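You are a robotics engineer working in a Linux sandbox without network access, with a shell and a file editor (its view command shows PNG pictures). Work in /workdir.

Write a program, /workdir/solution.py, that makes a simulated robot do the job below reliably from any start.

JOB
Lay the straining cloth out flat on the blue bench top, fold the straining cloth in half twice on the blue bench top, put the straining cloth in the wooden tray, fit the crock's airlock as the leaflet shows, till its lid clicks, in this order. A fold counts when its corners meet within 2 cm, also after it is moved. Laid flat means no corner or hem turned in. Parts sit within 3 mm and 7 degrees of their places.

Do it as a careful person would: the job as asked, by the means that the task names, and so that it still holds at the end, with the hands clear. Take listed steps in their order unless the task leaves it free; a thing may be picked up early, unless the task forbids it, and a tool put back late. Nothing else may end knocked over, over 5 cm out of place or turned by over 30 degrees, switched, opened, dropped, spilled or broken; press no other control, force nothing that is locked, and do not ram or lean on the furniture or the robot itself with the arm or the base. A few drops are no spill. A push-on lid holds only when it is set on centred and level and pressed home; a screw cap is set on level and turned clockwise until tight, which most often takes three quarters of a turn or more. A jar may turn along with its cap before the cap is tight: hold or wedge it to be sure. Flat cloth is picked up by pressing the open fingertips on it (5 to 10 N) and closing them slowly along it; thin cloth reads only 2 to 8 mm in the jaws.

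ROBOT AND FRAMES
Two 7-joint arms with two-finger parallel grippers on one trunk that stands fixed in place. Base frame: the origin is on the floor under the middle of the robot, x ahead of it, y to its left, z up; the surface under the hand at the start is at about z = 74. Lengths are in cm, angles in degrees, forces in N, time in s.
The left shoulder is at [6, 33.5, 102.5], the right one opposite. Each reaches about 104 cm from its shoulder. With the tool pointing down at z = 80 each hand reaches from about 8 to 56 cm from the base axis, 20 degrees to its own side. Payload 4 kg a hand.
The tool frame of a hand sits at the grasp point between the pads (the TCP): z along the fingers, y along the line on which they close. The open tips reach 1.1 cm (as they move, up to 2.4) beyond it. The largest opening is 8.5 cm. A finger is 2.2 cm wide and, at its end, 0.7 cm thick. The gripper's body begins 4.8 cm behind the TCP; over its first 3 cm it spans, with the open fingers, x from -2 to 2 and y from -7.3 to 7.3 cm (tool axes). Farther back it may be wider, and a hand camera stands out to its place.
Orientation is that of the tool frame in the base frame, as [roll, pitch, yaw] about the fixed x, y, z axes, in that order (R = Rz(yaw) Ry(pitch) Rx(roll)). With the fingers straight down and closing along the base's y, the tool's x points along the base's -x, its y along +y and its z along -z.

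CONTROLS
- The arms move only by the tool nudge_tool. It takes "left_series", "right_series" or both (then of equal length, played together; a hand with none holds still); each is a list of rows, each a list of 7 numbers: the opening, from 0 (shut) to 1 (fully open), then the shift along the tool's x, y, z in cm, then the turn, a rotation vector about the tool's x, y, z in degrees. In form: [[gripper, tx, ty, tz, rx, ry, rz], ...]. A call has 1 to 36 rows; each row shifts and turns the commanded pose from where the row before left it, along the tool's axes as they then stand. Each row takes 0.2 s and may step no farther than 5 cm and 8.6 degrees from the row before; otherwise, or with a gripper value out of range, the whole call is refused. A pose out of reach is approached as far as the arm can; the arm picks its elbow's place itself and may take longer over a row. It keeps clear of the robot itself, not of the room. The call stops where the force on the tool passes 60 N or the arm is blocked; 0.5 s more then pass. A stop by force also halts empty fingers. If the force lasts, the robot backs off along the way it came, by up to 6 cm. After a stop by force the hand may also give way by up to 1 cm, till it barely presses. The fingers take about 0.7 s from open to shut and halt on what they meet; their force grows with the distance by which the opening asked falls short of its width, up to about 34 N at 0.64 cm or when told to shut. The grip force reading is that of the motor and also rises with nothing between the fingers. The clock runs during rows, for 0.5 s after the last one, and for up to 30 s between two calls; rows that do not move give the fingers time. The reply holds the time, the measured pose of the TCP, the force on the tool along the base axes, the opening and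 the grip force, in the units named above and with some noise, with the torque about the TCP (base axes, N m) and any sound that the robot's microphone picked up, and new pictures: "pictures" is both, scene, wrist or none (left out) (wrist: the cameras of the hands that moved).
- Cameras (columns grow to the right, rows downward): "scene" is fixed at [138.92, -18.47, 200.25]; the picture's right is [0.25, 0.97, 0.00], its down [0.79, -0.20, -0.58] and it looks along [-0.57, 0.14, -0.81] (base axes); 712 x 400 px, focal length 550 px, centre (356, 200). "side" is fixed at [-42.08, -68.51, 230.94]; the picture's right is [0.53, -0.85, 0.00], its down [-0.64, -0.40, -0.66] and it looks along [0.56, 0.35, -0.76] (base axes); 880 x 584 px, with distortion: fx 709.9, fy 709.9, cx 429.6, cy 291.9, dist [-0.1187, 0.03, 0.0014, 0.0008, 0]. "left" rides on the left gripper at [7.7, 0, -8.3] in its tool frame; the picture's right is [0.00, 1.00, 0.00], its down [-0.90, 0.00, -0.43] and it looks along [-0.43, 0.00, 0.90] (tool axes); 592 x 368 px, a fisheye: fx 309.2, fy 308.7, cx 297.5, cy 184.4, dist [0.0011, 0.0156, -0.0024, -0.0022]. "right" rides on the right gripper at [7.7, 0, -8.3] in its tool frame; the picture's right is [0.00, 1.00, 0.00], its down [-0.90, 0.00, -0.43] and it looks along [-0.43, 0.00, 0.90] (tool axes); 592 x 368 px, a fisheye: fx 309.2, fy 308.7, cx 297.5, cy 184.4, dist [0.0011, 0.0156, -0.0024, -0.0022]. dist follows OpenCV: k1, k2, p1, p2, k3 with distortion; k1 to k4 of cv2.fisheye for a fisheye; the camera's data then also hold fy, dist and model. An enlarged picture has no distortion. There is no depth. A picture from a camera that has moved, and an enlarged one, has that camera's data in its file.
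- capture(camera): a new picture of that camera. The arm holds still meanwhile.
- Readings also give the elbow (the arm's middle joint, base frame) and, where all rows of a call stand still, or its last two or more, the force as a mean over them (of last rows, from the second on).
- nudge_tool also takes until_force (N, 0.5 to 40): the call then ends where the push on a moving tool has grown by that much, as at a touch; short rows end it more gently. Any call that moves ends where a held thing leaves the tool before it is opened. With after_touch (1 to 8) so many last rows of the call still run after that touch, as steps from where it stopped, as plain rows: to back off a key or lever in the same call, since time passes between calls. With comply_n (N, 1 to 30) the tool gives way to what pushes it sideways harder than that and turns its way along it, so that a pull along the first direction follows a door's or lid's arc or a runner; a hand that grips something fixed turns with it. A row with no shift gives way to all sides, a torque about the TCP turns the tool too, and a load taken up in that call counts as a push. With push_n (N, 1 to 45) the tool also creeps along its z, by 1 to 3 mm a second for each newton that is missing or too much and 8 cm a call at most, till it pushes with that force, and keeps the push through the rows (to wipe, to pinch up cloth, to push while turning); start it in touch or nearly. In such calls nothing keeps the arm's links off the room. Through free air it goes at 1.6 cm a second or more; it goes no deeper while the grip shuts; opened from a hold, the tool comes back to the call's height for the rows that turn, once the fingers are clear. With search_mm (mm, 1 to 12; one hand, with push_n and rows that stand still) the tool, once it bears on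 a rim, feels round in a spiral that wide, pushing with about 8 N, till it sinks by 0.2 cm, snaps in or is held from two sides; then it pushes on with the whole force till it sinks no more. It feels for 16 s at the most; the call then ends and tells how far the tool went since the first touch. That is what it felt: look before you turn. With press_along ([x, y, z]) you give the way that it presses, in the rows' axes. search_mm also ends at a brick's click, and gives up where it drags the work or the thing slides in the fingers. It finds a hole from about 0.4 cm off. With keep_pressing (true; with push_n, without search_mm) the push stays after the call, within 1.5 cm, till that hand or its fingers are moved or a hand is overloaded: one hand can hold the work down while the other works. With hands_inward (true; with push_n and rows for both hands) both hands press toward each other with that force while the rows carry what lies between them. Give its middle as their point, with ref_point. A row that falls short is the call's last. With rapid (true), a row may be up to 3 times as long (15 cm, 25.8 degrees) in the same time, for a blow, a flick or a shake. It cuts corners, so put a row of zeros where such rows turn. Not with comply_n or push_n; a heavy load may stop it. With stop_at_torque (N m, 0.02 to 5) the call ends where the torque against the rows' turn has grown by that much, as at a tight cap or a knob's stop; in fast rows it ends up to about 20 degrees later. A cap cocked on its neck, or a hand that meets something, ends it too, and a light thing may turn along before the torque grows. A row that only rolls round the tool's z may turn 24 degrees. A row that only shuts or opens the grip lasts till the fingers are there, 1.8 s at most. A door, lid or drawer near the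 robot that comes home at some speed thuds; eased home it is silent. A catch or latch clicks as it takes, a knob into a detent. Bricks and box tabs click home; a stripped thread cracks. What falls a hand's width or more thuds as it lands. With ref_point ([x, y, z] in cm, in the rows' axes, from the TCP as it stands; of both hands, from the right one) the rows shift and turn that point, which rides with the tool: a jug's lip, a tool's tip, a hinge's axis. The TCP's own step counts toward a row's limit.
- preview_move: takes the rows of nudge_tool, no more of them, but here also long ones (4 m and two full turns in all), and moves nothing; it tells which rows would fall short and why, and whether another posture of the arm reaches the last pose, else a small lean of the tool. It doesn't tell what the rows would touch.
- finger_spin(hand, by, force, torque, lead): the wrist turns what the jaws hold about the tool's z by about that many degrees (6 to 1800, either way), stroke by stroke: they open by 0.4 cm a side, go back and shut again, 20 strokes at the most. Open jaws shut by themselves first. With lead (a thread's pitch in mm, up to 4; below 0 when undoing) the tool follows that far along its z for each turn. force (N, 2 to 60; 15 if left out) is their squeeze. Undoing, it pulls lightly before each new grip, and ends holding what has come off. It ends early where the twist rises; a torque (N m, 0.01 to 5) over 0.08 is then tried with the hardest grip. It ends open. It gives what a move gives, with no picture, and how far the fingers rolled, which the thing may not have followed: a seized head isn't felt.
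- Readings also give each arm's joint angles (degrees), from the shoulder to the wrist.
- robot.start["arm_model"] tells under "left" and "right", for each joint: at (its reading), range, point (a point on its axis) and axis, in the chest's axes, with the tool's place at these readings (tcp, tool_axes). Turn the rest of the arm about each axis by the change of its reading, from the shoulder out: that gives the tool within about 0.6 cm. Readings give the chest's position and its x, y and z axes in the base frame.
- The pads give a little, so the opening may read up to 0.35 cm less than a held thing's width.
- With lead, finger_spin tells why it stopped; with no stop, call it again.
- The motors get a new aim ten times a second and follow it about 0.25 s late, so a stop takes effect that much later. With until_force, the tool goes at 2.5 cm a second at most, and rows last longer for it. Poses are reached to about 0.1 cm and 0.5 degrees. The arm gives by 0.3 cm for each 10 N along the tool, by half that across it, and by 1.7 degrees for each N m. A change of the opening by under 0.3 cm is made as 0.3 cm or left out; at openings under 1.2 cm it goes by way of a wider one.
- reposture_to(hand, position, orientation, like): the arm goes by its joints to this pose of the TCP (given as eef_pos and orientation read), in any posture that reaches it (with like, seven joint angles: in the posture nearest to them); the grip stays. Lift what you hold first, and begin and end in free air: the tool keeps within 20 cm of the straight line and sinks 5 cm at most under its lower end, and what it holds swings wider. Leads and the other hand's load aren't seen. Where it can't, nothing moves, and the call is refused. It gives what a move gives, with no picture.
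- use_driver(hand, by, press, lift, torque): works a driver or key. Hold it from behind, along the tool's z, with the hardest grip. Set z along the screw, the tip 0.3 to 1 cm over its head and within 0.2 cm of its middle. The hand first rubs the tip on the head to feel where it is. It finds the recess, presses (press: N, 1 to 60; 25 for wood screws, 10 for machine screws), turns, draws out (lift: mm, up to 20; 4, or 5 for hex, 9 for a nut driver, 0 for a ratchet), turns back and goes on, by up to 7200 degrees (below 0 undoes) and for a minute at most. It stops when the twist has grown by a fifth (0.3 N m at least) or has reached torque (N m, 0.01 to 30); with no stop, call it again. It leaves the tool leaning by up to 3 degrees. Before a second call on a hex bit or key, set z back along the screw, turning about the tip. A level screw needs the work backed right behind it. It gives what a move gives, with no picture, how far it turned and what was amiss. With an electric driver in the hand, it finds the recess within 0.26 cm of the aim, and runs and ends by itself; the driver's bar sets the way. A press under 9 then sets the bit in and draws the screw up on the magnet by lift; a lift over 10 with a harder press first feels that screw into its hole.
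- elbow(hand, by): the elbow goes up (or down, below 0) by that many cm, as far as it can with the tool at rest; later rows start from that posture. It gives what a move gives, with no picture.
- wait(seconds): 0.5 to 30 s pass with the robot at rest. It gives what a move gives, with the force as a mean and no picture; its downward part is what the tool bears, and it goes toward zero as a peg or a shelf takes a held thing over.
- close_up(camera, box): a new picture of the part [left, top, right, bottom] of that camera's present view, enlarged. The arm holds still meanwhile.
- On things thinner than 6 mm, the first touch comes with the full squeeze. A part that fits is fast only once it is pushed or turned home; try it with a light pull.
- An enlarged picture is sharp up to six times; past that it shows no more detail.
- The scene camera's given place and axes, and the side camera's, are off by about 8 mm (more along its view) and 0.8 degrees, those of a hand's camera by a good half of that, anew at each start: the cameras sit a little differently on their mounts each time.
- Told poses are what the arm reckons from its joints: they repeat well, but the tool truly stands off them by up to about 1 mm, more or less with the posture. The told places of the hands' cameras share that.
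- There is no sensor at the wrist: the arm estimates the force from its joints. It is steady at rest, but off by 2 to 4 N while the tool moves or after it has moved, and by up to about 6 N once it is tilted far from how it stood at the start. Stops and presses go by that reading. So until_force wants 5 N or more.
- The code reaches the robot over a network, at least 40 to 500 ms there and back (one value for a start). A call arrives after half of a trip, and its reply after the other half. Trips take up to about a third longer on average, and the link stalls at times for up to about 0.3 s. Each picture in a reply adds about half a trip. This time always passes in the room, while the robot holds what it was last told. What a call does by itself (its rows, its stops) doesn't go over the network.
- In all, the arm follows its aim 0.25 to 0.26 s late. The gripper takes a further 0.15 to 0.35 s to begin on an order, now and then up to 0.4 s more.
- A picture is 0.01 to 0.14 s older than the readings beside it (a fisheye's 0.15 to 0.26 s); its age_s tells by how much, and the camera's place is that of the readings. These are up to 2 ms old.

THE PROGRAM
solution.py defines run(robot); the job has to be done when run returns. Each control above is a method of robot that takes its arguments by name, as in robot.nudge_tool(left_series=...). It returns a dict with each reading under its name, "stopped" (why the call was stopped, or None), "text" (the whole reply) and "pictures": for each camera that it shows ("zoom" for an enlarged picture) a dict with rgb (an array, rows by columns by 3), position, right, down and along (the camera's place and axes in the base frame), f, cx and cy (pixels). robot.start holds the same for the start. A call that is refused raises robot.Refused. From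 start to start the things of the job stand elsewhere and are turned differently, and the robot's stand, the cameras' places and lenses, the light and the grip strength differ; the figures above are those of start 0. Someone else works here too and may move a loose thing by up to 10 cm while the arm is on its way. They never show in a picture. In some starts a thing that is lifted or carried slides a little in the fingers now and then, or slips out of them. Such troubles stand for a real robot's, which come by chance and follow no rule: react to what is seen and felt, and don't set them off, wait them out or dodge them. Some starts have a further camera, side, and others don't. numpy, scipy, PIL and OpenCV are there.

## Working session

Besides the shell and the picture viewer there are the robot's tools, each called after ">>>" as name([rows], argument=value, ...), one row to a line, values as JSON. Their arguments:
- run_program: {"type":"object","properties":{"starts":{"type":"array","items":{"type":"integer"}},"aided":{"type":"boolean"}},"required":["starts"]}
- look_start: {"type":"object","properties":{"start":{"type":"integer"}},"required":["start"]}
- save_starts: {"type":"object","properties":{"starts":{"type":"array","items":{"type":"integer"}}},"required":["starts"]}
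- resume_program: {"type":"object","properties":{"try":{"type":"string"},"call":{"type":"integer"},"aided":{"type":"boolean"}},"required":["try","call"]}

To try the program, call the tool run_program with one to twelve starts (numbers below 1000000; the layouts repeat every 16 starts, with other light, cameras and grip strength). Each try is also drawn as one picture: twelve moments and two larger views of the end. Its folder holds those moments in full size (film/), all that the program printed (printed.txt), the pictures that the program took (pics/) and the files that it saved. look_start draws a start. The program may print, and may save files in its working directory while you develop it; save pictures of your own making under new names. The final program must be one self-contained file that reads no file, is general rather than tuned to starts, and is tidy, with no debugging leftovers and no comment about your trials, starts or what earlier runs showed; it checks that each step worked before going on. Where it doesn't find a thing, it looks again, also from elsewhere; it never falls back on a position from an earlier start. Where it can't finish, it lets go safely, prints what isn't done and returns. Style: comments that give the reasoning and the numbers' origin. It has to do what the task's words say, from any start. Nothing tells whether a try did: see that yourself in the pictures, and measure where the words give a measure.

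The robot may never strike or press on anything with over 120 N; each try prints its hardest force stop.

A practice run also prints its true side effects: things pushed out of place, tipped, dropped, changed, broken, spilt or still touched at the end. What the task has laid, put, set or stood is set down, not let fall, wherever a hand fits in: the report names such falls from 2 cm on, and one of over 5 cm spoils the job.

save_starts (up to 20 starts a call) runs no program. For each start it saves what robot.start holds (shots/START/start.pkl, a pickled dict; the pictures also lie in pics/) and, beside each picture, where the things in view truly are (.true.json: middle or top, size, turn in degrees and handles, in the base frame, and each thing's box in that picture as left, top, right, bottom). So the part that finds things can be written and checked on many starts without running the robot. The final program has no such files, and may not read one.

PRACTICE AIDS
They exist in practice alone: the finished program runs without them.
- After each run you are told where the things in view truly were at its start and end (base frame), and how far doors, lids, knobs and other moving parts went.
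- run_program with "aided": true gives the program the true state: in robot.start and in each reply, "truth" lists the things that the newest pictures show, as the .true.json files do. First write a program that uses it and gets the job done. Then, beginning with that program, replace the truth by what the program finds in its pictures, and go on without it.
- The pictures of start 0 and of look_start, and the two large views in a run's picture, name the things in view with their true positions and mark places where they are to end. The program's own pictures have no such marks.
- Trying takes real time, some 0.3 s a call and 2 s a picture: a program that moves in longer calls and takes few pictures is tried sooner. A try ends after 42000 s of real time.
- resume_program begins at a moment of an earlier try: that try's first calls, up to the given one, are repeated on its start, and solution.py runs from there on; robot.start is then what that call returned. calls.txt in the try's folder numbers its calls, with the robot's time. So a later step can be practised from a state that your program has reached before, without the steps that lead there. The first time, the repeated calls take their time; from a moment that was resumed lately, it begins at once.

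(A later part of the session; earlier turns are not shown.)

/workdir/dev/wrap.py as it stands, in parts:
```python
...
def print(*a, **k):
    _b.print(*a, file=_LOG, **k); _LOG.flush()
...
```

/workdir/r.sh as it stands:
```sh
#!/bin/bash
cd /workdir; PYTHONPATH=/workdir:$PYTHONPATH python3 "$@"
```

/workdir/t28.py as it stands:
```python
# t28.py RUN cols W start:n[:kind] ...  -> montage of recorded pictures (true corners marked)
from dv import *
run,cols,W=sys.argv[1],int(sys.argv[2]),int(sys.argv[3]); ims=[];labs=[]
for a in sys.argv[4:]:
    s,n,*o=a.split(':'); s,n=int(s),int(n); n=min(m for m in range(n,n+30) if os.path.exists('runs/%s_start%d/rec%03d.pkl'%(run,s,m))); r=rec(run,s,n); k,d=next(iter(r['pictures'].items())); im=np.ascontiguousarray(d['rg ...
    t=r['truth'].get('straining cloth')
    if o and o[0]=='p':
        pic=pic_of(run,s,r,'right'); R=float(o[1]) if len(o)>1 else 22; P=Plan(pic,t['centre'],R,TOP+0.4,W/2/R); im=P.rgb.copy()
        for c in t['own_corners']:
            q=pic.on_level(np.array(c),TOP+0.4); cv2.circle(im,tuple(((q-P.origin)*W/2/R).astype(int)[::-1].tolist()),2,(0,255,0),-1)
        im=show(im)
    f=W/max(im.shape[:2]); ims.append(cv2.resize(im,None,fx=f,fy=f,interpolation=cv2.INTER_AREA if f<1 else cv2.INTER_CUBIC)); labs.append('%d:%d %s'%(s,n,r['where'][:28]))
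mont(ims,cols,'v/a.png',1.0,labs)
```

View /workdir/v/a12.png

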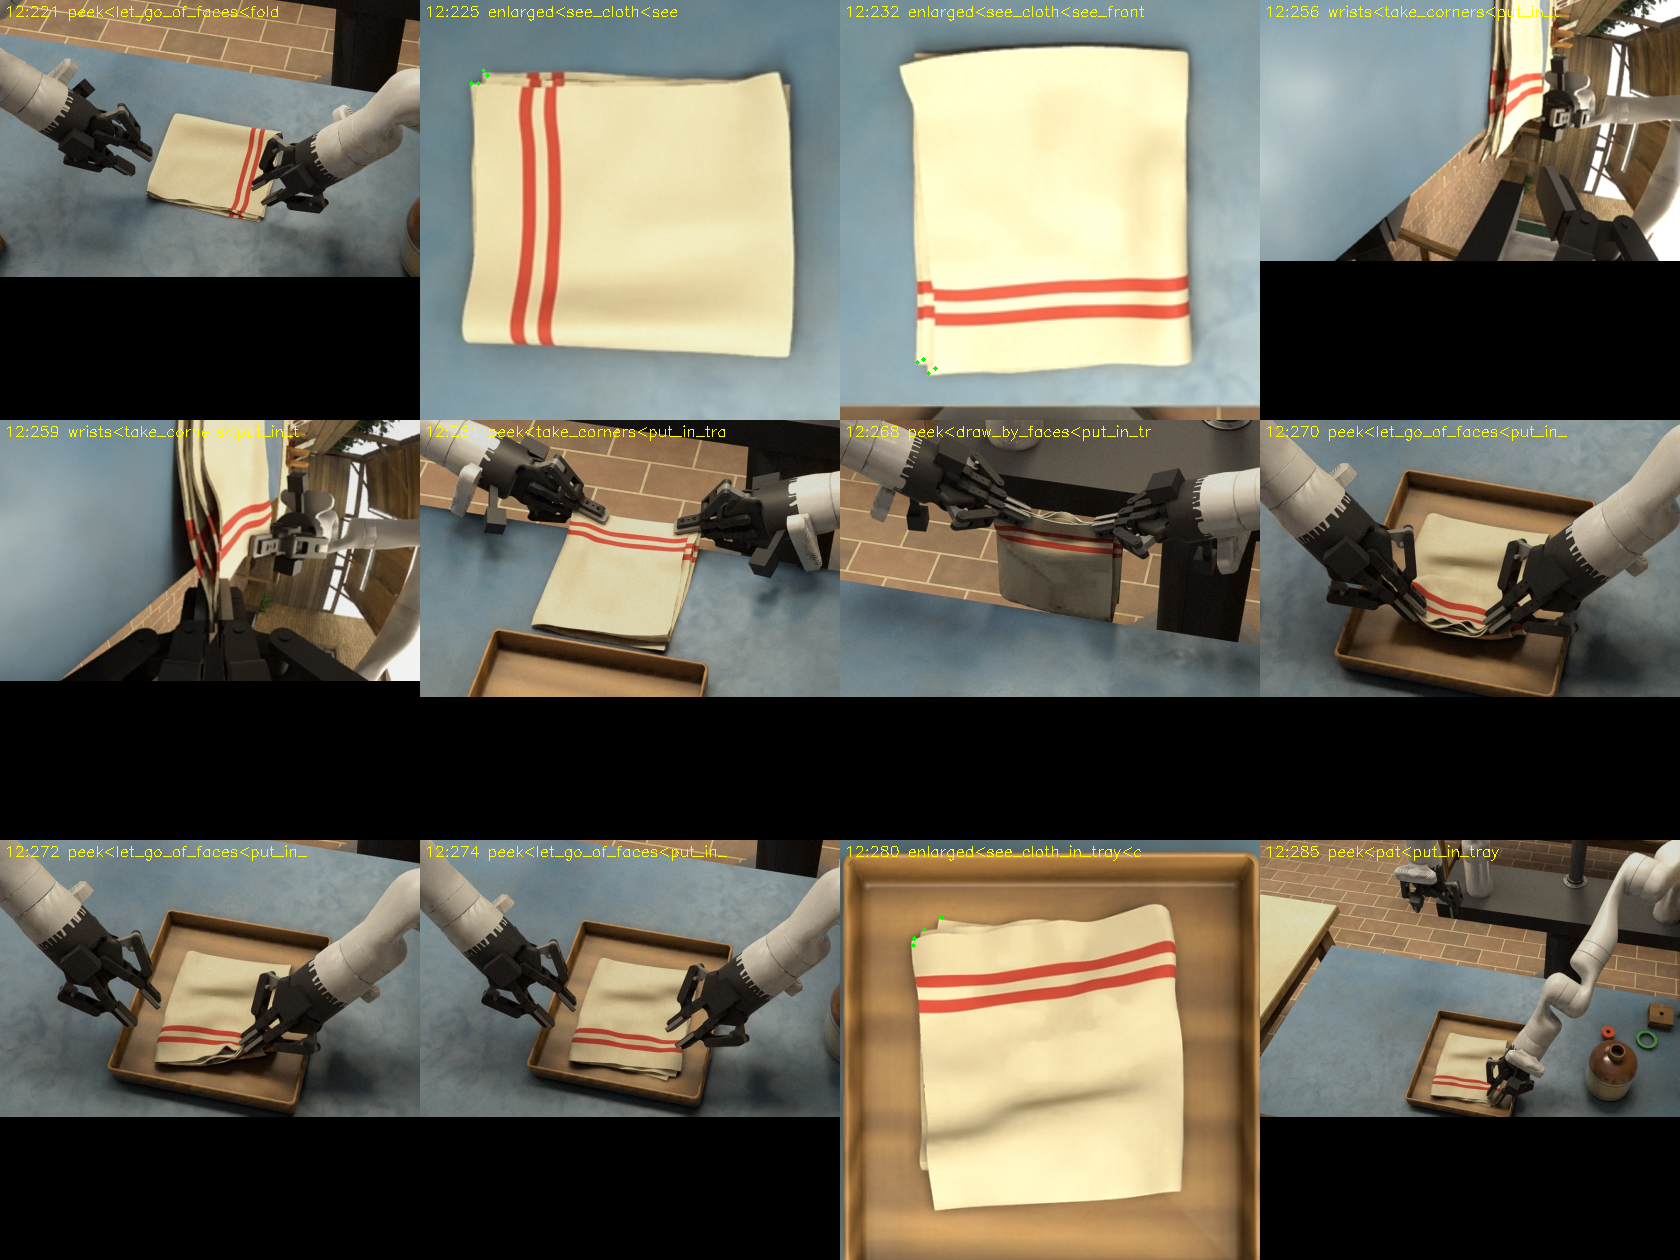

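View /workdir/v/a.png

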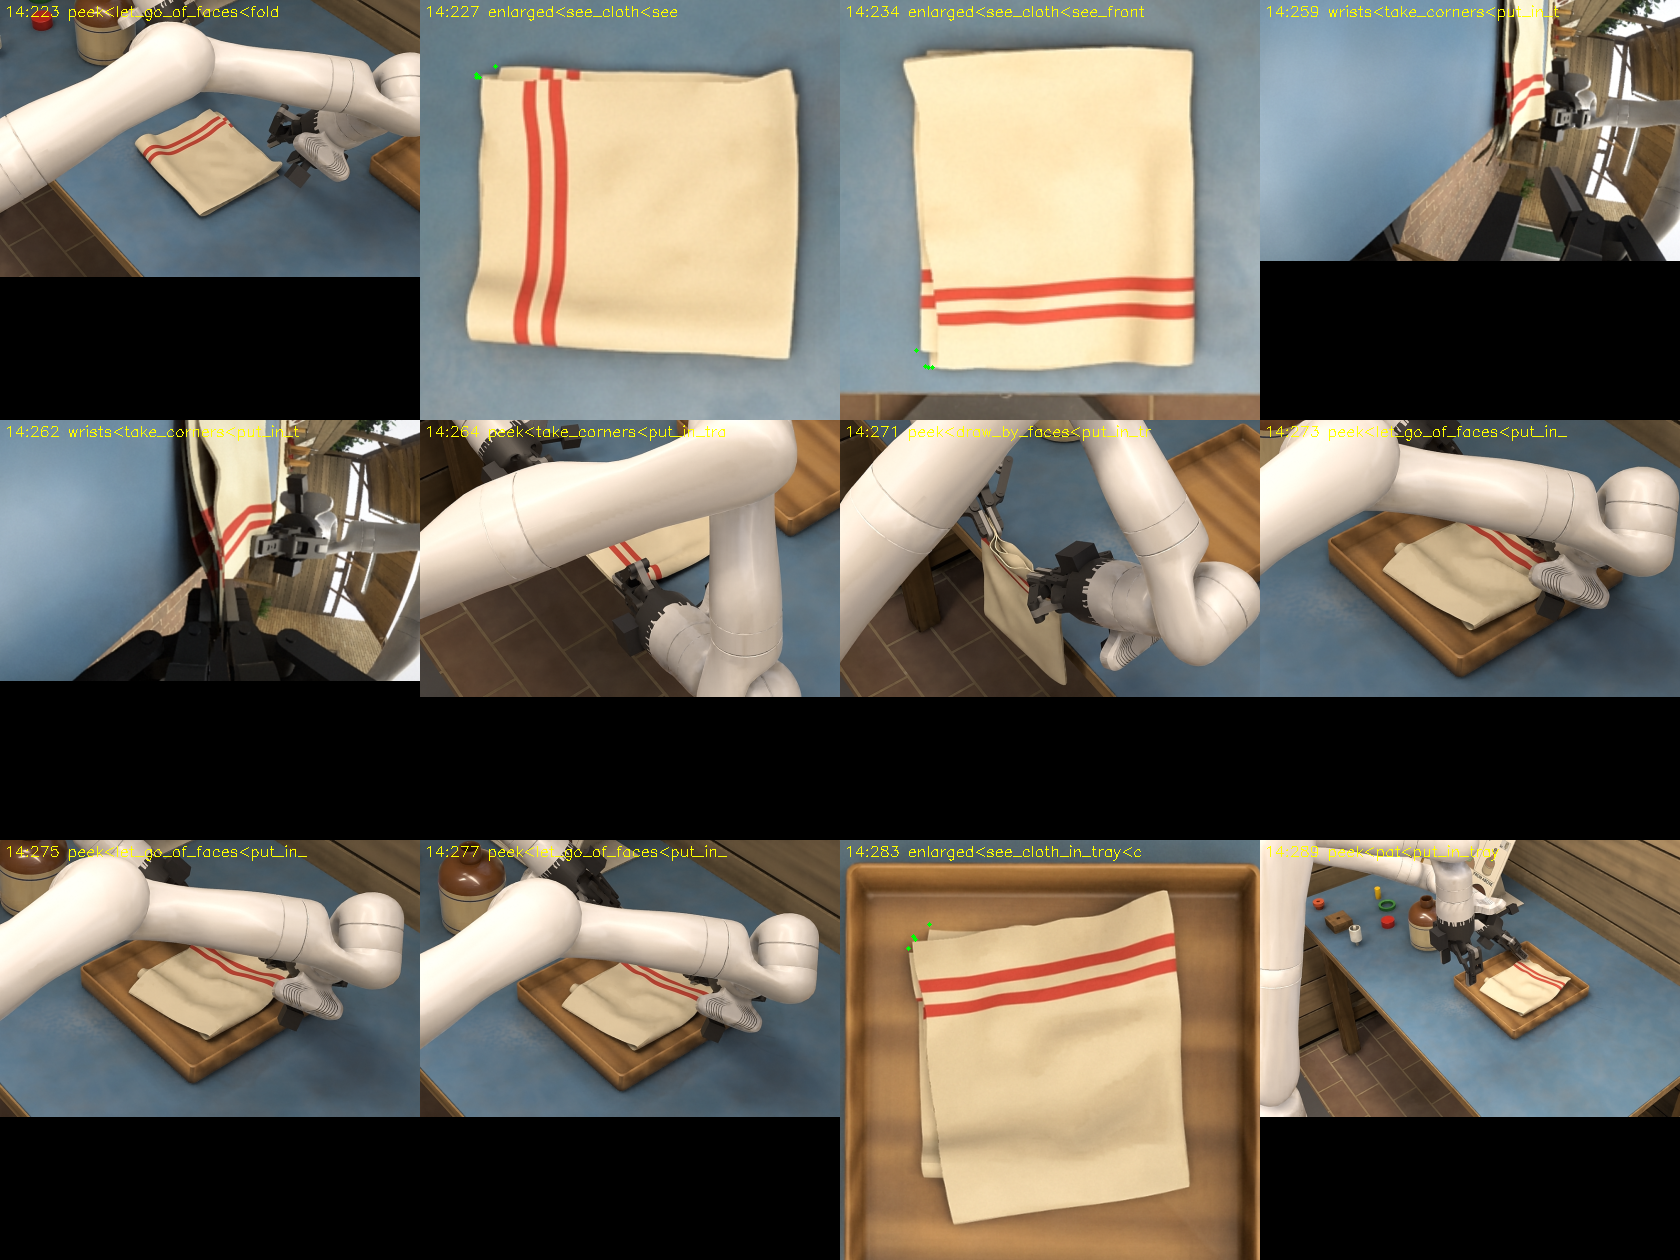

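```bash
cd /workdir; cat > t39.py <<'E'
# both fold-1 pairs through all stages: (lower layer - upper layer at fold 2's grip)
import re,sys,ast,numpy as np
from scipy.spatial.distance import pdist
def tr(l):
    m=re.search(r'TRUE (\[\[.*?\]\])',l); return np.array(ast.literal_eval(m.group(1))) if m else None
run=sys.argv[1]
for s in sys.argv[2:]:
    L=open('runs/%s_start%s/log.txt'%(run,s)).read().split('\n'); print('==',s); w=''; rows=[]; top=None
    for l in L:
        if l.startswith('  #'): w=l
        C=tr(l)
        if C is None or not l.startswith(('PEEK','WRIST')): continue
        tag=l.split()[1]; d=np.sort(pdist(C))
        if tag=='free' and '<fold' in w and d[-1]>8: rows=[]; top=None
        if top is None and tag=='faced' and 'face_pass' not in w and d[0]<4 and d[-1]>8:
            o=np.argsort(C[:,0]); top=np.r_[o[2:][np.argsort(C[o[2:],2])],o[:2][np.argsort(C[o[:2],2])]]
        rows.append((w.split()[0],l[0],tag,C))
    if top is None: continue
    print(' | '.join('%s %s'%(t,'%.1f,%.1f,%.1f'%tuple(C[top[2]]-C[top[3]])) for n,k,t,C in rows if t not in('half','pinned','arch4') and not(k=='W' and t=='faced')))
E
python3 t39.py 022 2 7 12 9 14 5 4 51 1 6 8
```

```text
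== 2
free -0.1,0.5,-0.2 | slid -0.4,0.1,-0.2 | slid -0.2,0.2,-0.2 | beside -0.2,0.2,-0.2 | faced -0.3,0.2,0.0 | pulled -0.2,0.1,-0.1 | down 0.7,-0.3,0.3 | free 0.4,0.0,0.3 | slid -0.2,0.3,0.2 | slid -0.1,0.4,0.3 | beside -0.1,0.4,0.3 | faced -0.4,0.2,0.2 | hung 0.1,0.0,0.4 | down 0.2,0.2,0.4 | free 0.6,0.1,-0.3 | patted 0.6,0.2,-0.3 | patted 0.8,0.1,-0.3
== 7
free -0.3,0.1,-0.1 | slid 0.1,-0.2,-0.2 | slid 0.1,-0.2,-0.6 | beside 0.1,-0.2,-0.6 | faced 0.0,-0.1,-0.1 | pulled 0.0,-0.1,-0.2 | down 0.6,-0.3,0.1 | free 0.1,-0.4,0.3 | slid 0.3,0.1,0.2 | slid 0.2,0.0,0.4 | beside 0.2,0.0,0.4 | faced 0.0,-0.2,0.0 | hung 0.1,-0.2,0.0 | down 0.1,0.0,-0.1 | free 1.1,-0.7,-1.2 | patted 1.0,-0.4,-0.3 | patted 1.0,-0.5,-0.5
== 12
free -0.6,0.5,0.1 | slid -0.4,-1.0,0.1 | slid -0.5,-1.0,-0.1 | beside -0.5,-1.0,-0.1 | faced -0.5,-0.9,-0.2 | pulled -0.6,-0.9,-0.2 | down 0.3,-0.6,-0.6 | free 0.5,-0.5,-0.1 | slid 0.5,0.8,-0.2 | slid 0.7,0.8,0.0 | beside 0.7,0.8,0.0 | faced 1.1,1.5,0.4 | hung 0.2,1.9,-0.5 | down -1.4,1.3,0.1 | free -1.9,1.8,0.1 | patted -1.9,1.7,0.2 | patted -1.9,1.9,-0.1
== 9
free 0.3,0.1,-0.3 | slid -0.1,0.3,-0.3 | slid -0.3,0.1,-0.2 | beside -0.3,0.1,-0.2 | faced -0.2,-0.1,-0.1 | pulled -0.3,0.0,0.0 | down 0.8,-0.4,0.2 | free 0.0,-0.2,0.2 | slid 0.1,0.1,0.2 | slid 0.1,0.1,0.3 | beside 0.1,0.1,0.3 | faced 0.1,0.1,0.2 | hung 0.1,0.2,-0.1 | down -0.2,0.3,-0.1 | free 0.1,0.3,-0.2 | patted 0.1,0.3,-0.2 | patted 0.1,0.3,-0.2
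== 14
free 0.3,-0.1,0.7 | slid 0.0,-1.2,0.8 | slid -0.3,-1.4,0.7 | beside -0.3,-1.4,0.7 | faced -0.5,-1.1,-0.4 | pulled -0.6,-1.1,-0.3 | down 0.4,-0.8,-0.7 | free 0.8,-1.0,-0.4 | slid 1.0,1.0,-0.1 | slid 1.1,1.0,0.0 | beside 1.1,1.0,0.0 | faced 1.4,1.2,0.3 | hung 0.1,1.6,-0.8 | down -1.3,1.1,-0.4 | free -1.9,1.2,0.9 | patted -1.8,1.1,0.6 | patted -1.8,1.1,0.6
== 5
free -0.3,0.0,1.0 | slid -0.1,-0.4,0.8 | slid -0.2,-0.2,0.4 | beside -0.2,-0.2,0.4 | faced -0.1,-0.3,0.0 | pulled -0.1,-0.3,0.0 | down -0.3,0.0,-0.3 | free -0.1,0.0,-0.2 | slid 0.0,-0.1,-0.2 | slid 0.1,-0.1,-0.2 | beside 0.1,-0.1,-0.2 | faced 0.3,0.3,0.0 | hung -0.1,0.3,-0.1 | down -0.3,0.2,0.1 | free -0.5,0.0,0.2 | patted -0.4,0.0,0.2 | patted -0.4,0.0,0.2
== 4
free 0.2,0.1,-0.2 | slid 0.0,0.2,-0.2 | slid 0.1,0.1,-0.2 | beside 0.1,0.1,-0.2 | faced 0.0,0.1,-0.1 | pulled 0.1,0.0,0.0 | down 0.4,-0.3,0.2 | free -0.2,0.1,0.2 | slid -0.2,-0.1,0.0 | slid -0.2,-0.1,0.0 | beside -0.2,-0.1,0.0 | faced -0.3,-0.3,0.0 | hung 0.0,-0.5,0.3 | down 0.4,-0.2,0.0 | free 0.3,0.0,-0.2 | patted 0.3,-0.1,-0.1 | patted 0.3,-0.1,-0.1
== 51
free -0.2,0.0,0.6 | slid -0.2,-0.4,0.6 | slid -0.2,-0.4,0.2 | beside -0.2,-0.4,0.2 | faced -0.2,-0.2,0.0 | pulled -0.2,-0.2,0.0 | down -0.3,0.1,-0.2 | free 0.2,-0.3,-0.1 | slid 0.4,0.3,-0.1 | slid 0.2,0.3,0.1 | beside 0.2,0.3,0.1 | faced 0.5,0.3,0.0 | hung 0.0,0.5,-0.2 | down -0.4,0.3,0.0 | free -0.2,0.1,0.7 | patted -0.4,0.2,0.2 | patted -0.7,0.4,0.2
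== 1
free -0.4,0.6,-0.1 | slid -0.6,-0.1,-0.2 | slid -0.5,-0.3,-0.4 | beside -0.5,-0.3,-0.4 | faced -0.4,-0.3,-0.2 | pulled -0.4,-0.2,-0.2 | down 0.9,-0.6,0.0 | free 0.4,-0.6,0.2 | slid 0.5,0.3,0.1 | slid 0.5,0.3,0.3 | beside 0.5,0.3,0.3 | faced 0.3,0.1,0.1 | hung 0.1,0.3,-0.3 | down -0.6,0.4,-0.1 | free -0.4,0.2,-0.1 | patted -0.4,0.2,-0.1 | patted -0.4,0.2,-0.1
== 6
free -0.3,0.1,-0.1 | slid -0.1,-0.3,-0.1 | slid 0.1,-0.3,-0.3 | beside 0.1,-0.3,-0.3 | faced 0.0,-0.2,-0.2 | pulled 0.1,-0.2,-0.2 | down 0.5,-0.5,-0.1 | free -0.1,-0.5,0.3 | slid 0.5,0.1,0.4 | slid 0.3,0.0,1.0 | beside 0.3,0.0,1.0 | faced 0.1,-0.2,0.0 | hung 0.1,-0.1,-0.2 | down -0.1,0.0,-0.2 | free 0.0,-0.1,-0.2 | patted 0.0,-0.2,-0.2 | patted 0.0,-0.2,-0.2
== 8
free 0.1,-0.2,0.2 | slid 0.0,-0.4,0.1 | slid -0.1,-0.6,0.1 | beside -0.1,-0.6,0.1 | faced -0.3,-0.6,-0.1 | pulled -0.3,-0.6,-0.1 | down 0.0,-0.2,-0.4 | free 0.2,-0.4,0.0 | slid 0.5,0.3,0.0 | slid 0.5,0.2,0.1 | beside 0.5,0.2,0.1 | faced 0.7,0.4,0.1 | hung 0.1,0.7,-0.4 | down -0.6,0.4,-0.2 | free -0.8,0.3,0.0 | patted -0.8,0.3,0.0 | patted -0.8,0.3,0.0
```

```bash
cd /workdir; ./r.sh t28.py 022 4 420 14:182:p:22 14:198 14:202 14:204 14:213 14:216 14:219 14:221 12:180:p:22 12:197 12:201 12:203 12:212 12:215 12:217 12:219
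```

```text
(no output)
```

View /workdir/v/a.png

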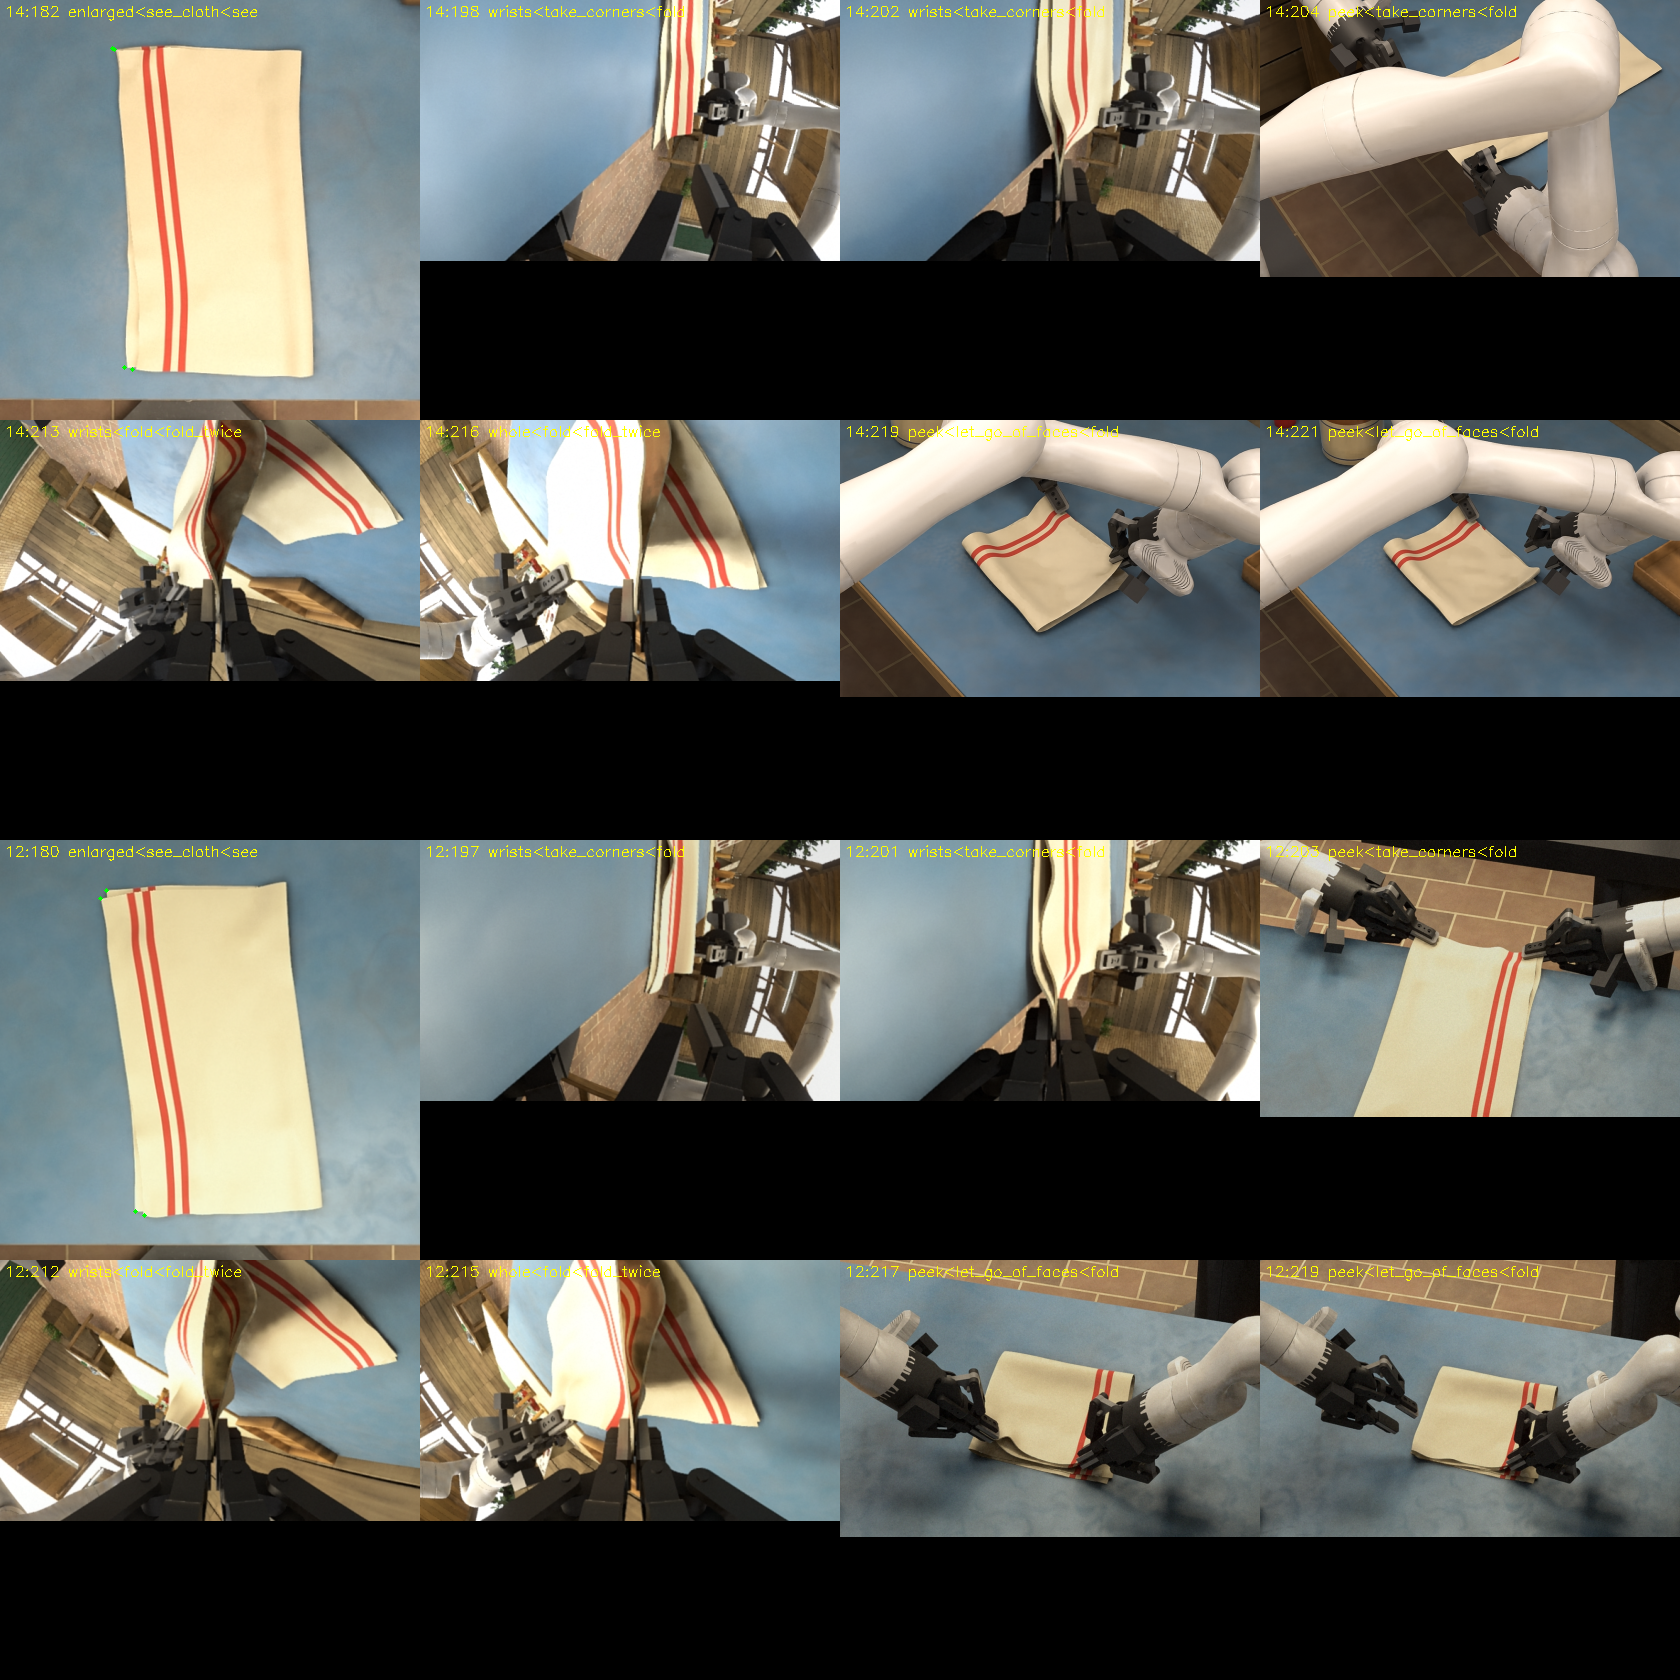

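```bash
cd /workdir; for s in 14 12 8 9; do echo == $s; grep -E "^  #.* slide<quarter_turn" runs/022_start$s/log.txt | cut -c1-260 | grep -v capture; done; cat runs/022_start14/calls.txt | sed -n '165,185p' | cut -c1-200
```

```text
== 14
  #176 t358.3 slide<quarter_turn<fold_twice | l p[63.9, -12.9, 79.8] F[2, -2, 0] g1.48/0 J[21, 71, -14, 39, -22, 66, 33] | r p[71.4, -38.6, 79.7] F[2, -2, -1] g1.48/0 J[-9, 54, 16, 80, -57, 48, 12]
  #177 t359.6 slide<quarter_turn<fold_twice | l p[63.9, -12.9, 77.5] F[0, -2, 1] g1.48/0 J[21, 73, -14, 40, -22, 64, 35] | r p[71.4, -38.7, 77.5] F[2, -2, 1] g1.48/0 J[-9, 56, 14, 80, -59, 46, 14]
  #178 t366.7 slide<quarter_turn<fold_twice | l p[48.2, -28.6, 76.4] F[2, 1, 2] g1.57/0 J[74, 62, 31, 74, -46, 24, -71] | r p[75.8, -18.6, 76.6] F[2, -1, 3] g1.48/0 J[2, 72, 6, 39, -33, 71, 61]
  #179 t368.1 slide<quarter_turn<fold_twice | l p[46.2, -29.4, 82.2] F[1, -2, 0] g1.48/0 J[78, 57, 36, 74, -43, 30, -76] | r p[77.7, -18.0, 82.1] F[1, 0, 0] g1.40/0 J[3, 73, 7, 26, -32, 82, 54]
  #228 t454.2 slide<quarter_turn<put_in_tray | l p[69.6, -19.4, 79.5] F[0, -1, 0] g1.48/0 J[32, 70, -9, 41, -7, 44, 19] | r p[58.8, -29.9, 79.5] F[1, 2, 0] g1.51/0 J[19, 45, 32, 98, -45, 44, -10]
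  #229 t455.5 slide<quarter_turn<put_in_tray | l p[69.6, -19.3, 77.3] F[2, -2, 0] g1.48/0 J[32, 71, -9, 42, -7, 42, 20] | r p[58.8, -29.9, 77.1] F[2, -1, 0] g1.51/0 J[18, 47, 30, 98, -47, 41, -8]
  #230 t462.0 slide<quarter_turn<put_in_tray | l p[49.5, -16.9, 76.7] F[4, 0, 6] g1.31/0 J[58, 57, 19, 70, -21, 45, -82] | r p[60.1, -27.8, 76.6] F[1, -1, 8] g1.51/0 J[6, 54, 9, 77, -17, 58, 56]
  #231 t463.8 slide<quarter_turn<put_in_tray | l p[47.9, -15.3, 82.2] F[1, -2, -1] g1.57/0 J[60, 50, 20, 74, -19, 49, -82] | r p[61.3, -29.1, 81.9] F[3, 1, 0] g1.40/0 J[5, 51, 10, 72, -16, 66, 55]
== 12
  #171 t370.5 slide<quarter_turn<fold_twice | l p[63.3, -12.9, 79.8] F[-1, 2, 0] g1.51/0 J[25, 68, -15, 43, -9, 62, 21] | r p[71.3, -38.2, 79.7] F[-2, -1, -1] g1.51/0 J[-4, 54, 16, 73, -40, 50, -7]
  #172 t371.9 slide<quarter_turn<fold_twice | l p[63.4, -13.0, 77.4] F[-1, 2, 1] g1.49/0 J[26, 71, -14, 39, -8, 64, 21] | r p[71.3, -38.2, 77.4] F[1, 0, 1] g1.51/0 J[-5, 56, 15, 74, -41, 47, -5]
  #173 t376.6 slide<quarter_turn<fold_twice | l p[52.4, -15.7, 76.6] F[4, 1, 3] g1.56/0 J[37, 57, -4, 72, -19, 39, -26] | r p[77.8, -27.7, 76.9] F[-4, -1, 3] g1.51/0 J[-2, 71, 8, 39, -30, 70, 16]
  #174 t381.3 slide<quarter_turn<fold_twice | l p[49.2, -22.7, 76.2] F[3, 4, 5] g1.63/0 J[64, 59, 22, 73, -28, 33, -80] | r p[75.5, -12.8, 76.5] F[-4, -5, 6] g1.61/0 J[9, 70, 1, 42, -21, 65, 48]
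  #175 t382.8 slide<quarter_turn<fold_twice | l p[47.0, -23.6, 81.7] F[0, 1, 0] g1.49/0 J[68, 54, 25, 72, -26, 39, -83] | r p[77.2, -11.9, 82.0] F[-1, -3, -2] g1.51/0 J[9, 71, 2, 29, -20, 76, 44]
  #226 t474.9 slide<quarter_turn<put_in_tray | l p[69.1, -14.2, 79.8] F[-1, 0, 1] g1.51/0 J[30, 69, -8, 38, -5, 55, 18] | r p[58.1, -24.6, 79.5] F[1, -1, -1] g1.49/0 J[18, 43, 20, 98, -33, 37, -24]
  #227 t476.2 slide<quarter_turn<put_in_tray | l p[69.0, -14.2, 77.3] F[-2, 2, 0] g1.51/0 J[30, 71, -8, 39, -5, 53, 19] | r p[58.1, -24.6, 77.2] F[-1, 1, 1] g1.49/0 J[17, 45, 18, 99, -35, 34, -22]
  #228 t482.6 slide<quarter_turn<put_in_tray | l p[49.6, -11.8, 76.7] F[4, 1, 6] g1.49/0 J[55, 53, 17, 79, -22, 40, -76] | r p[60.4, -22.6, 76.6] F[-1, -5, 12] g1.61/0 J[4, 54, -4, 75, -5, 56, 42]
  #229 t484.0 slide<quarter_turn<put_in_tray | l p[48.0, -10.3, 82.2] F[-1, 1, 0] g1.37/0 J[56, 46, 19, 82, -20, 44, -77] | r p[61.5, -23.9, 81.9] F[-1, 1, 0] g1.49/0 J[3, 51, -4, 70, -5, 65, 43]
== 8
  #151 t295.8 slide<quarter_turn<fold_twice | l p[58.8, -17.5, 79.7] F[0, 0, 0] g1.52/0 J[27, 72, -15, 37, -19, 69, 24] | r p[66.3, -43.2, 79.9] F[0, -1, -1] g1.52/0 J[-20, 50, 5, 87, -50, 43, 17]
  #152 t297.0 slide<quarter_turn<fold_twice | l p[58.7, -17.5, 77.4] F[-1, 2, 1] g1.52/0 J[26, 74, -15, 38, -19, 67, 25] | r p[66.2, -43.1, 77.6] F[0, -1, 0] g1.52/0 J[-21, 52, 4, 88, -52, 40, 19]
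  #153 t301.6 slide<quarter_turn<fold_twice | l p[46.7, -20.0, 76.7] F[0, 0, 2] g1.56/0 J[37, 55, -10, 83, -34, 25, -13] | r p[72.6, -32.7, 77.0] F[0, -1, 2] g1.52/0 J[-12, 70, 2, 44, -32, 76, 24]
  #154 t306.0 slide<quarter_turn<fold_twice | l p[43.4, -27.1, 76.4] F[1, 2, 4] g1.64/0 J[79, 58, 31, 83, -49, 20, -69] | r p[71.3, -17.5, 76.7] F[-2, -2, 4] g1.60/0 J[2, 72, -3, 38, -22, 78, 52]
  #155 t307.3 slide<quarter_turn<fold_twice | l p[41.3, -27.9, 82.2] F[0, 0, 1] g1.52/0 J[84, 54, 38, 83, -45, 27, -75] | r p[73.1, -16.7, 82.5] F[0, 0, 0] g1.52/0 J[2, 74, -3, 24, -22, 90, 46]
  #202 t387.9 slide<quarter_turn<put_in_tray | l p[65.1, -18.9, 80.2] F[0, 0, 2] g1.52/0 J[34, 68, -8, 40, -6, 54, 14] | r p[54.0, -29.0, 79.7] F[1, 0, 0] g1.56/0 J[13, 38, 18, 107, -34, 33, -16]
  #203 t389.0 slide<quarter_turn<put_in_tray | l p[65.0, -18.8, 77.6] F[0, 1, 2] g1.52/0 J[34, 70, -8, 41, -6, 52, 15] | r p[54.0, -29.0, 77.4] F[1, 0, 1] g1.56/0 J[11, 41, 16, 108, -36, 30, -14]
  #204 t395.3 slide<quarter_turn<put_in_tray | l p[44.7, -18.7, 76.9] F[2, 1, 6] g1.32/0 J[64, 56, 19, 74, -21, 43, -85] | r p[55.4, -29.2, 76.5] F[-1, -2, 8] g1.60/0 J[-3, 49, -5, 88, -4, 49, 49]
  #205 t397.0 slide<quarter_turn<put_in_tray | l p[43.1, -17.1, 82.5] F[-1, 0, 1] g1.52/0 J[65, 49, 21, 77, -19, 47, -86] | r p[56.6, -30.5, 82.0] F[1, 0, -1] g1.44/0 J[-4, 45, -5, 84, -4, 58, 49]
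== 9
  #112 t241.8 slide<quarter_turn<fold_twice | l p[59.2, -12.3, 79.6] F[1, -1, 1] g1.51/0 J[28, 68, -10, 42, -12, 70, 18] | r p[66.7, -37.5, 79.6] F[1, 1, -1] g1.49/0 J[-2, 50, 19, 85, -46, 46, 1]
  #113 t243.3 slide<quarter_turn<fold_twice | l p[59.2, -12.3, 77.3] F[1, -1, 1] g1.51/0 J[28, 69, -10, 43, -12, 67, 19] | r p[66.7, -37.5, 77.3] F[2, 0, 2] g1.49/0 J[-3, 52, 17, 86, -48, 43, 3]
  #114 t248.0 slide<quarter_turn<fold_twice | l p[47.2, -15.0, 76.6] F[3, -1, 2] g1.56/0 J[42, 52, -1, 84, -26, 31, -24] | r p[72.6, -26.3, 76.9] F[0, -3, 2] g1.44/0 J[0, 66, 11, 49, -32, 71, 19]
  #115 t252.4 slide<quarter_turn<fold_twice | l p[44.3, -21.8, 76.2] F[2, 3, 6] g1.63/0 J[72, 56, 27, 82, -35, 29, -76] | r p[70.9, -11.9, 76.6] F[0, -4, 3] g1.56/0 J[11, 69, 4, 42, -23, 73, 45]
  #116 t254.0 slide<quarter_turn<fold_twice | l p[42.1, -22.6, 81.6] F[1, 1, -2] g1.44/0 J[76, 51, 30, 81, -33, 36, -81] | r p[72.8, -11.2, 82.5] F[0, -2, 0] g1.49/0 J[11, 70, 5, 29, -22, 84, 40]
  #162 t348.3 slide<quarter_turn<put_in_tray | l p[64.3, -13.8, 79.8] F[1, 0, 0] g1.51/0 J[31, 67, -12, 42, 0, 60, 13] | r p[52.9, -23.9, 79.6] F[1, 0, 2] g1.56/0 J[20, 38, 19, 108, -36, 32, -21]
  #163 t349.7 slide<quarter_turn<put_in_tray | l p[64.4, -14.0, 77.4] F[0, -1, -1] g1.51/0 J[31, 70, -11, 38, 0, 62, 13] | r p[53.0, -23.9, 77.3] F[0, -2, 0] g1.56/0 J[18, 41, 17, 109, -38, 29, -19]
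  #164 t356.2 slide<quarter_turn<put_in_tray | l p[44.9, -12.0, 76.6] F[4, 0, 8] g1.61/1 J[59, 50, 16, 88, -20, 34, -80] | r p[55.5, -22.6, 76.6] F[0, -5, 9] g1.56/0 J[4, 50, -4, 87, -6, 50, 42]
  #165 t357.7 slide<quarter_turn<put_in_tray | l p[43.0, -10.4, 81.9] F[1, 0, -2] g1.44/0 J[61, 43, 18, 91, -19, 39, -81] | r p[56.6, -24.0, 82.1] F[0, -2, -1] g1.44/0 J[3, 46, -4, 83, -5, 58, 43]
165 333.6 s nudge_tool
166 333.8 s capture
167 334.0 s capture
168 336.3 s nudge_tool
169 336.4 s close_up
170 340.3 s nudge_tool
171 340.4 s close_up
172 342.4 s nudge_tool
173 347.4 s nudge_tool
174 351.4 s nudge_tool
175 351.5 s close_up
176 358.3 s nudge_tool
177 359.6 s nudge_tool
178 366.7 s nudge_tool
179 368.1 s nudge_tool
180 368.2 s capture
181 372.7 s nudge_tool
182 372.9 s close_up
183 378.8 s nudge_tool
184 380.8 s nudge_tool
185 384.5 s nudge_tool
```

```bash
cd /workdir; sed -n '1,60p' runs/022_start15/log.txt | grep -E "^  #(1[6-9]|2[0-9]) " | cut -c1-300; ./r.sh t28.py 022 3 560 15:19 15:29 15:134 15:143 15:145 15:268
```

```text
  #16 t32.3 see_tray<move_tray<put_cloth_away | l p[49.0, 30.9, 102.0] F[-1, 1, 2] g8.51/0 J[4, 18, 2, 90, -1, 72, -2] | r p[75.5, -52.8, 110.9] F[0, 0, 0] g8.47/0 J[-34, 40, -33, 51, 15, 62, 10]
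  #17 capture whole<see_tray<move_tray
  #18 t36.0 see_cloth<lay_flat<put_cloth_away | l p[48.9, 31.0, 102.0] F[0, 1, 0] g8.51/0 J[4, 18, 2, 90, -1, 72, -2] | r p[56.2, -22.8, 115.2] F[0, 0, -1] g8.47/0 J[-30, 37, -60, 56, 8, 93, 69]
  #19 close_up enlarged<see_cloth<lay_flat
  #20 t41.7 pinch<pinch_pass<lay_flat | l p[68.5, 1.4, 86.2] F[-1, 0, -2] g5.04/0 J[14, 61, -20, 43, 4, 71, 66] | r p[62.4, -16.2, 86.3] F[-1, 1, -1] g4.99/0 J[-3, 42, -29, 88, 25, 40, -4]
  #21 t43.8 pinch<pinch_pass<lay_flat | l p[68.6, 1.3, 78.9] F[-2, 1, 0] g5.04/0 J[14, 66, -20, 48, 5, 62, 67] | r p[62.3, -16.2, 78.8] F[0, -1, 1] g4.99/0 J[0, 48, -24, 92, 28, 30, -7]
  #22 t45.1 pinch<pinch_pass<lay_flat | l p[68.7, 0.8, 77.4] F[0, -6, 4] g5.04/0 J[15, 68, -19, 46, 5, 62, 66] | r p[62.4, -16.3, 76.8] F[-2, 0, 0] g4.99/0 J[1, 50, -23, 92, 29, 28, -8]
  #23 t48.7 pinch<pinch_pass<lay_flat | l p[66.3, 0.9, 77.2] F[3, -5, 5] g0.20/29 J[14, 64, -20, 55, 5, 57, 66] | r p[61.3, -14.2, 76.8] F[2, -4, 8] g0.73/4 J[4, 50, -21, 94, 29, 26, -11]
  #24 t49.6 pinch<pinch_pass<lay_flat | l p[66.2, 0.9, 77.3] F[2, -6, 3] g0.20/29 J[14, 64, -20, 55, 5, 57, 66] | r p[61.3, -14.1, 76.7] F[2, -3, 5] g0.68/3 J[4, 50, -21, 94, 29, 26, -11]
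  #25 t56.5 squeeze<pinch<pinch_pass | r p[61.1, -14.0, 76.7] F[-1, -1, 4] g0.68/4 J[4, 49, -21, 94, 29, 26, -11]
  #26 t59.2 squeeze<pinch<pinch_pass | r p[61.1, -14.0, 76.8] F[0, -1, 0] g0.29/24 J[4, 49, -21, 94, 29, 26, -11]
  #27 t63.6 pinch_pass<lay_flat<put_cloth_away | l p[46.7, -15.1, 115.1] F[-1, 0, -2] g0.20/28 J[46, 31, 2, 48, -9, 81, -45] | r p[46.8, -31.6, 115.3] F[0, 0, 0] g0.29/23 J[-29, 16, -32, 72, -2, 94, -3]
  #28 t66.7 pinch_pass<lay_flat<put_cloth_away | l p[46.6, -10.8, 115.2] F[-2, -3, 0] g0.20/29 J[42, 26, 1, 58, -10, 78, -40] | r p[46.9, -35.9, 115.1] F[-1, 3, -1] g0.33/25 J[-33, 17, -31, 70, -2, 96, 4] | stopped in row 12 (right hand): the force on the tool changed by as much as was asked; the co
  #29 capture peek<pinch_pass<lay_flat
```

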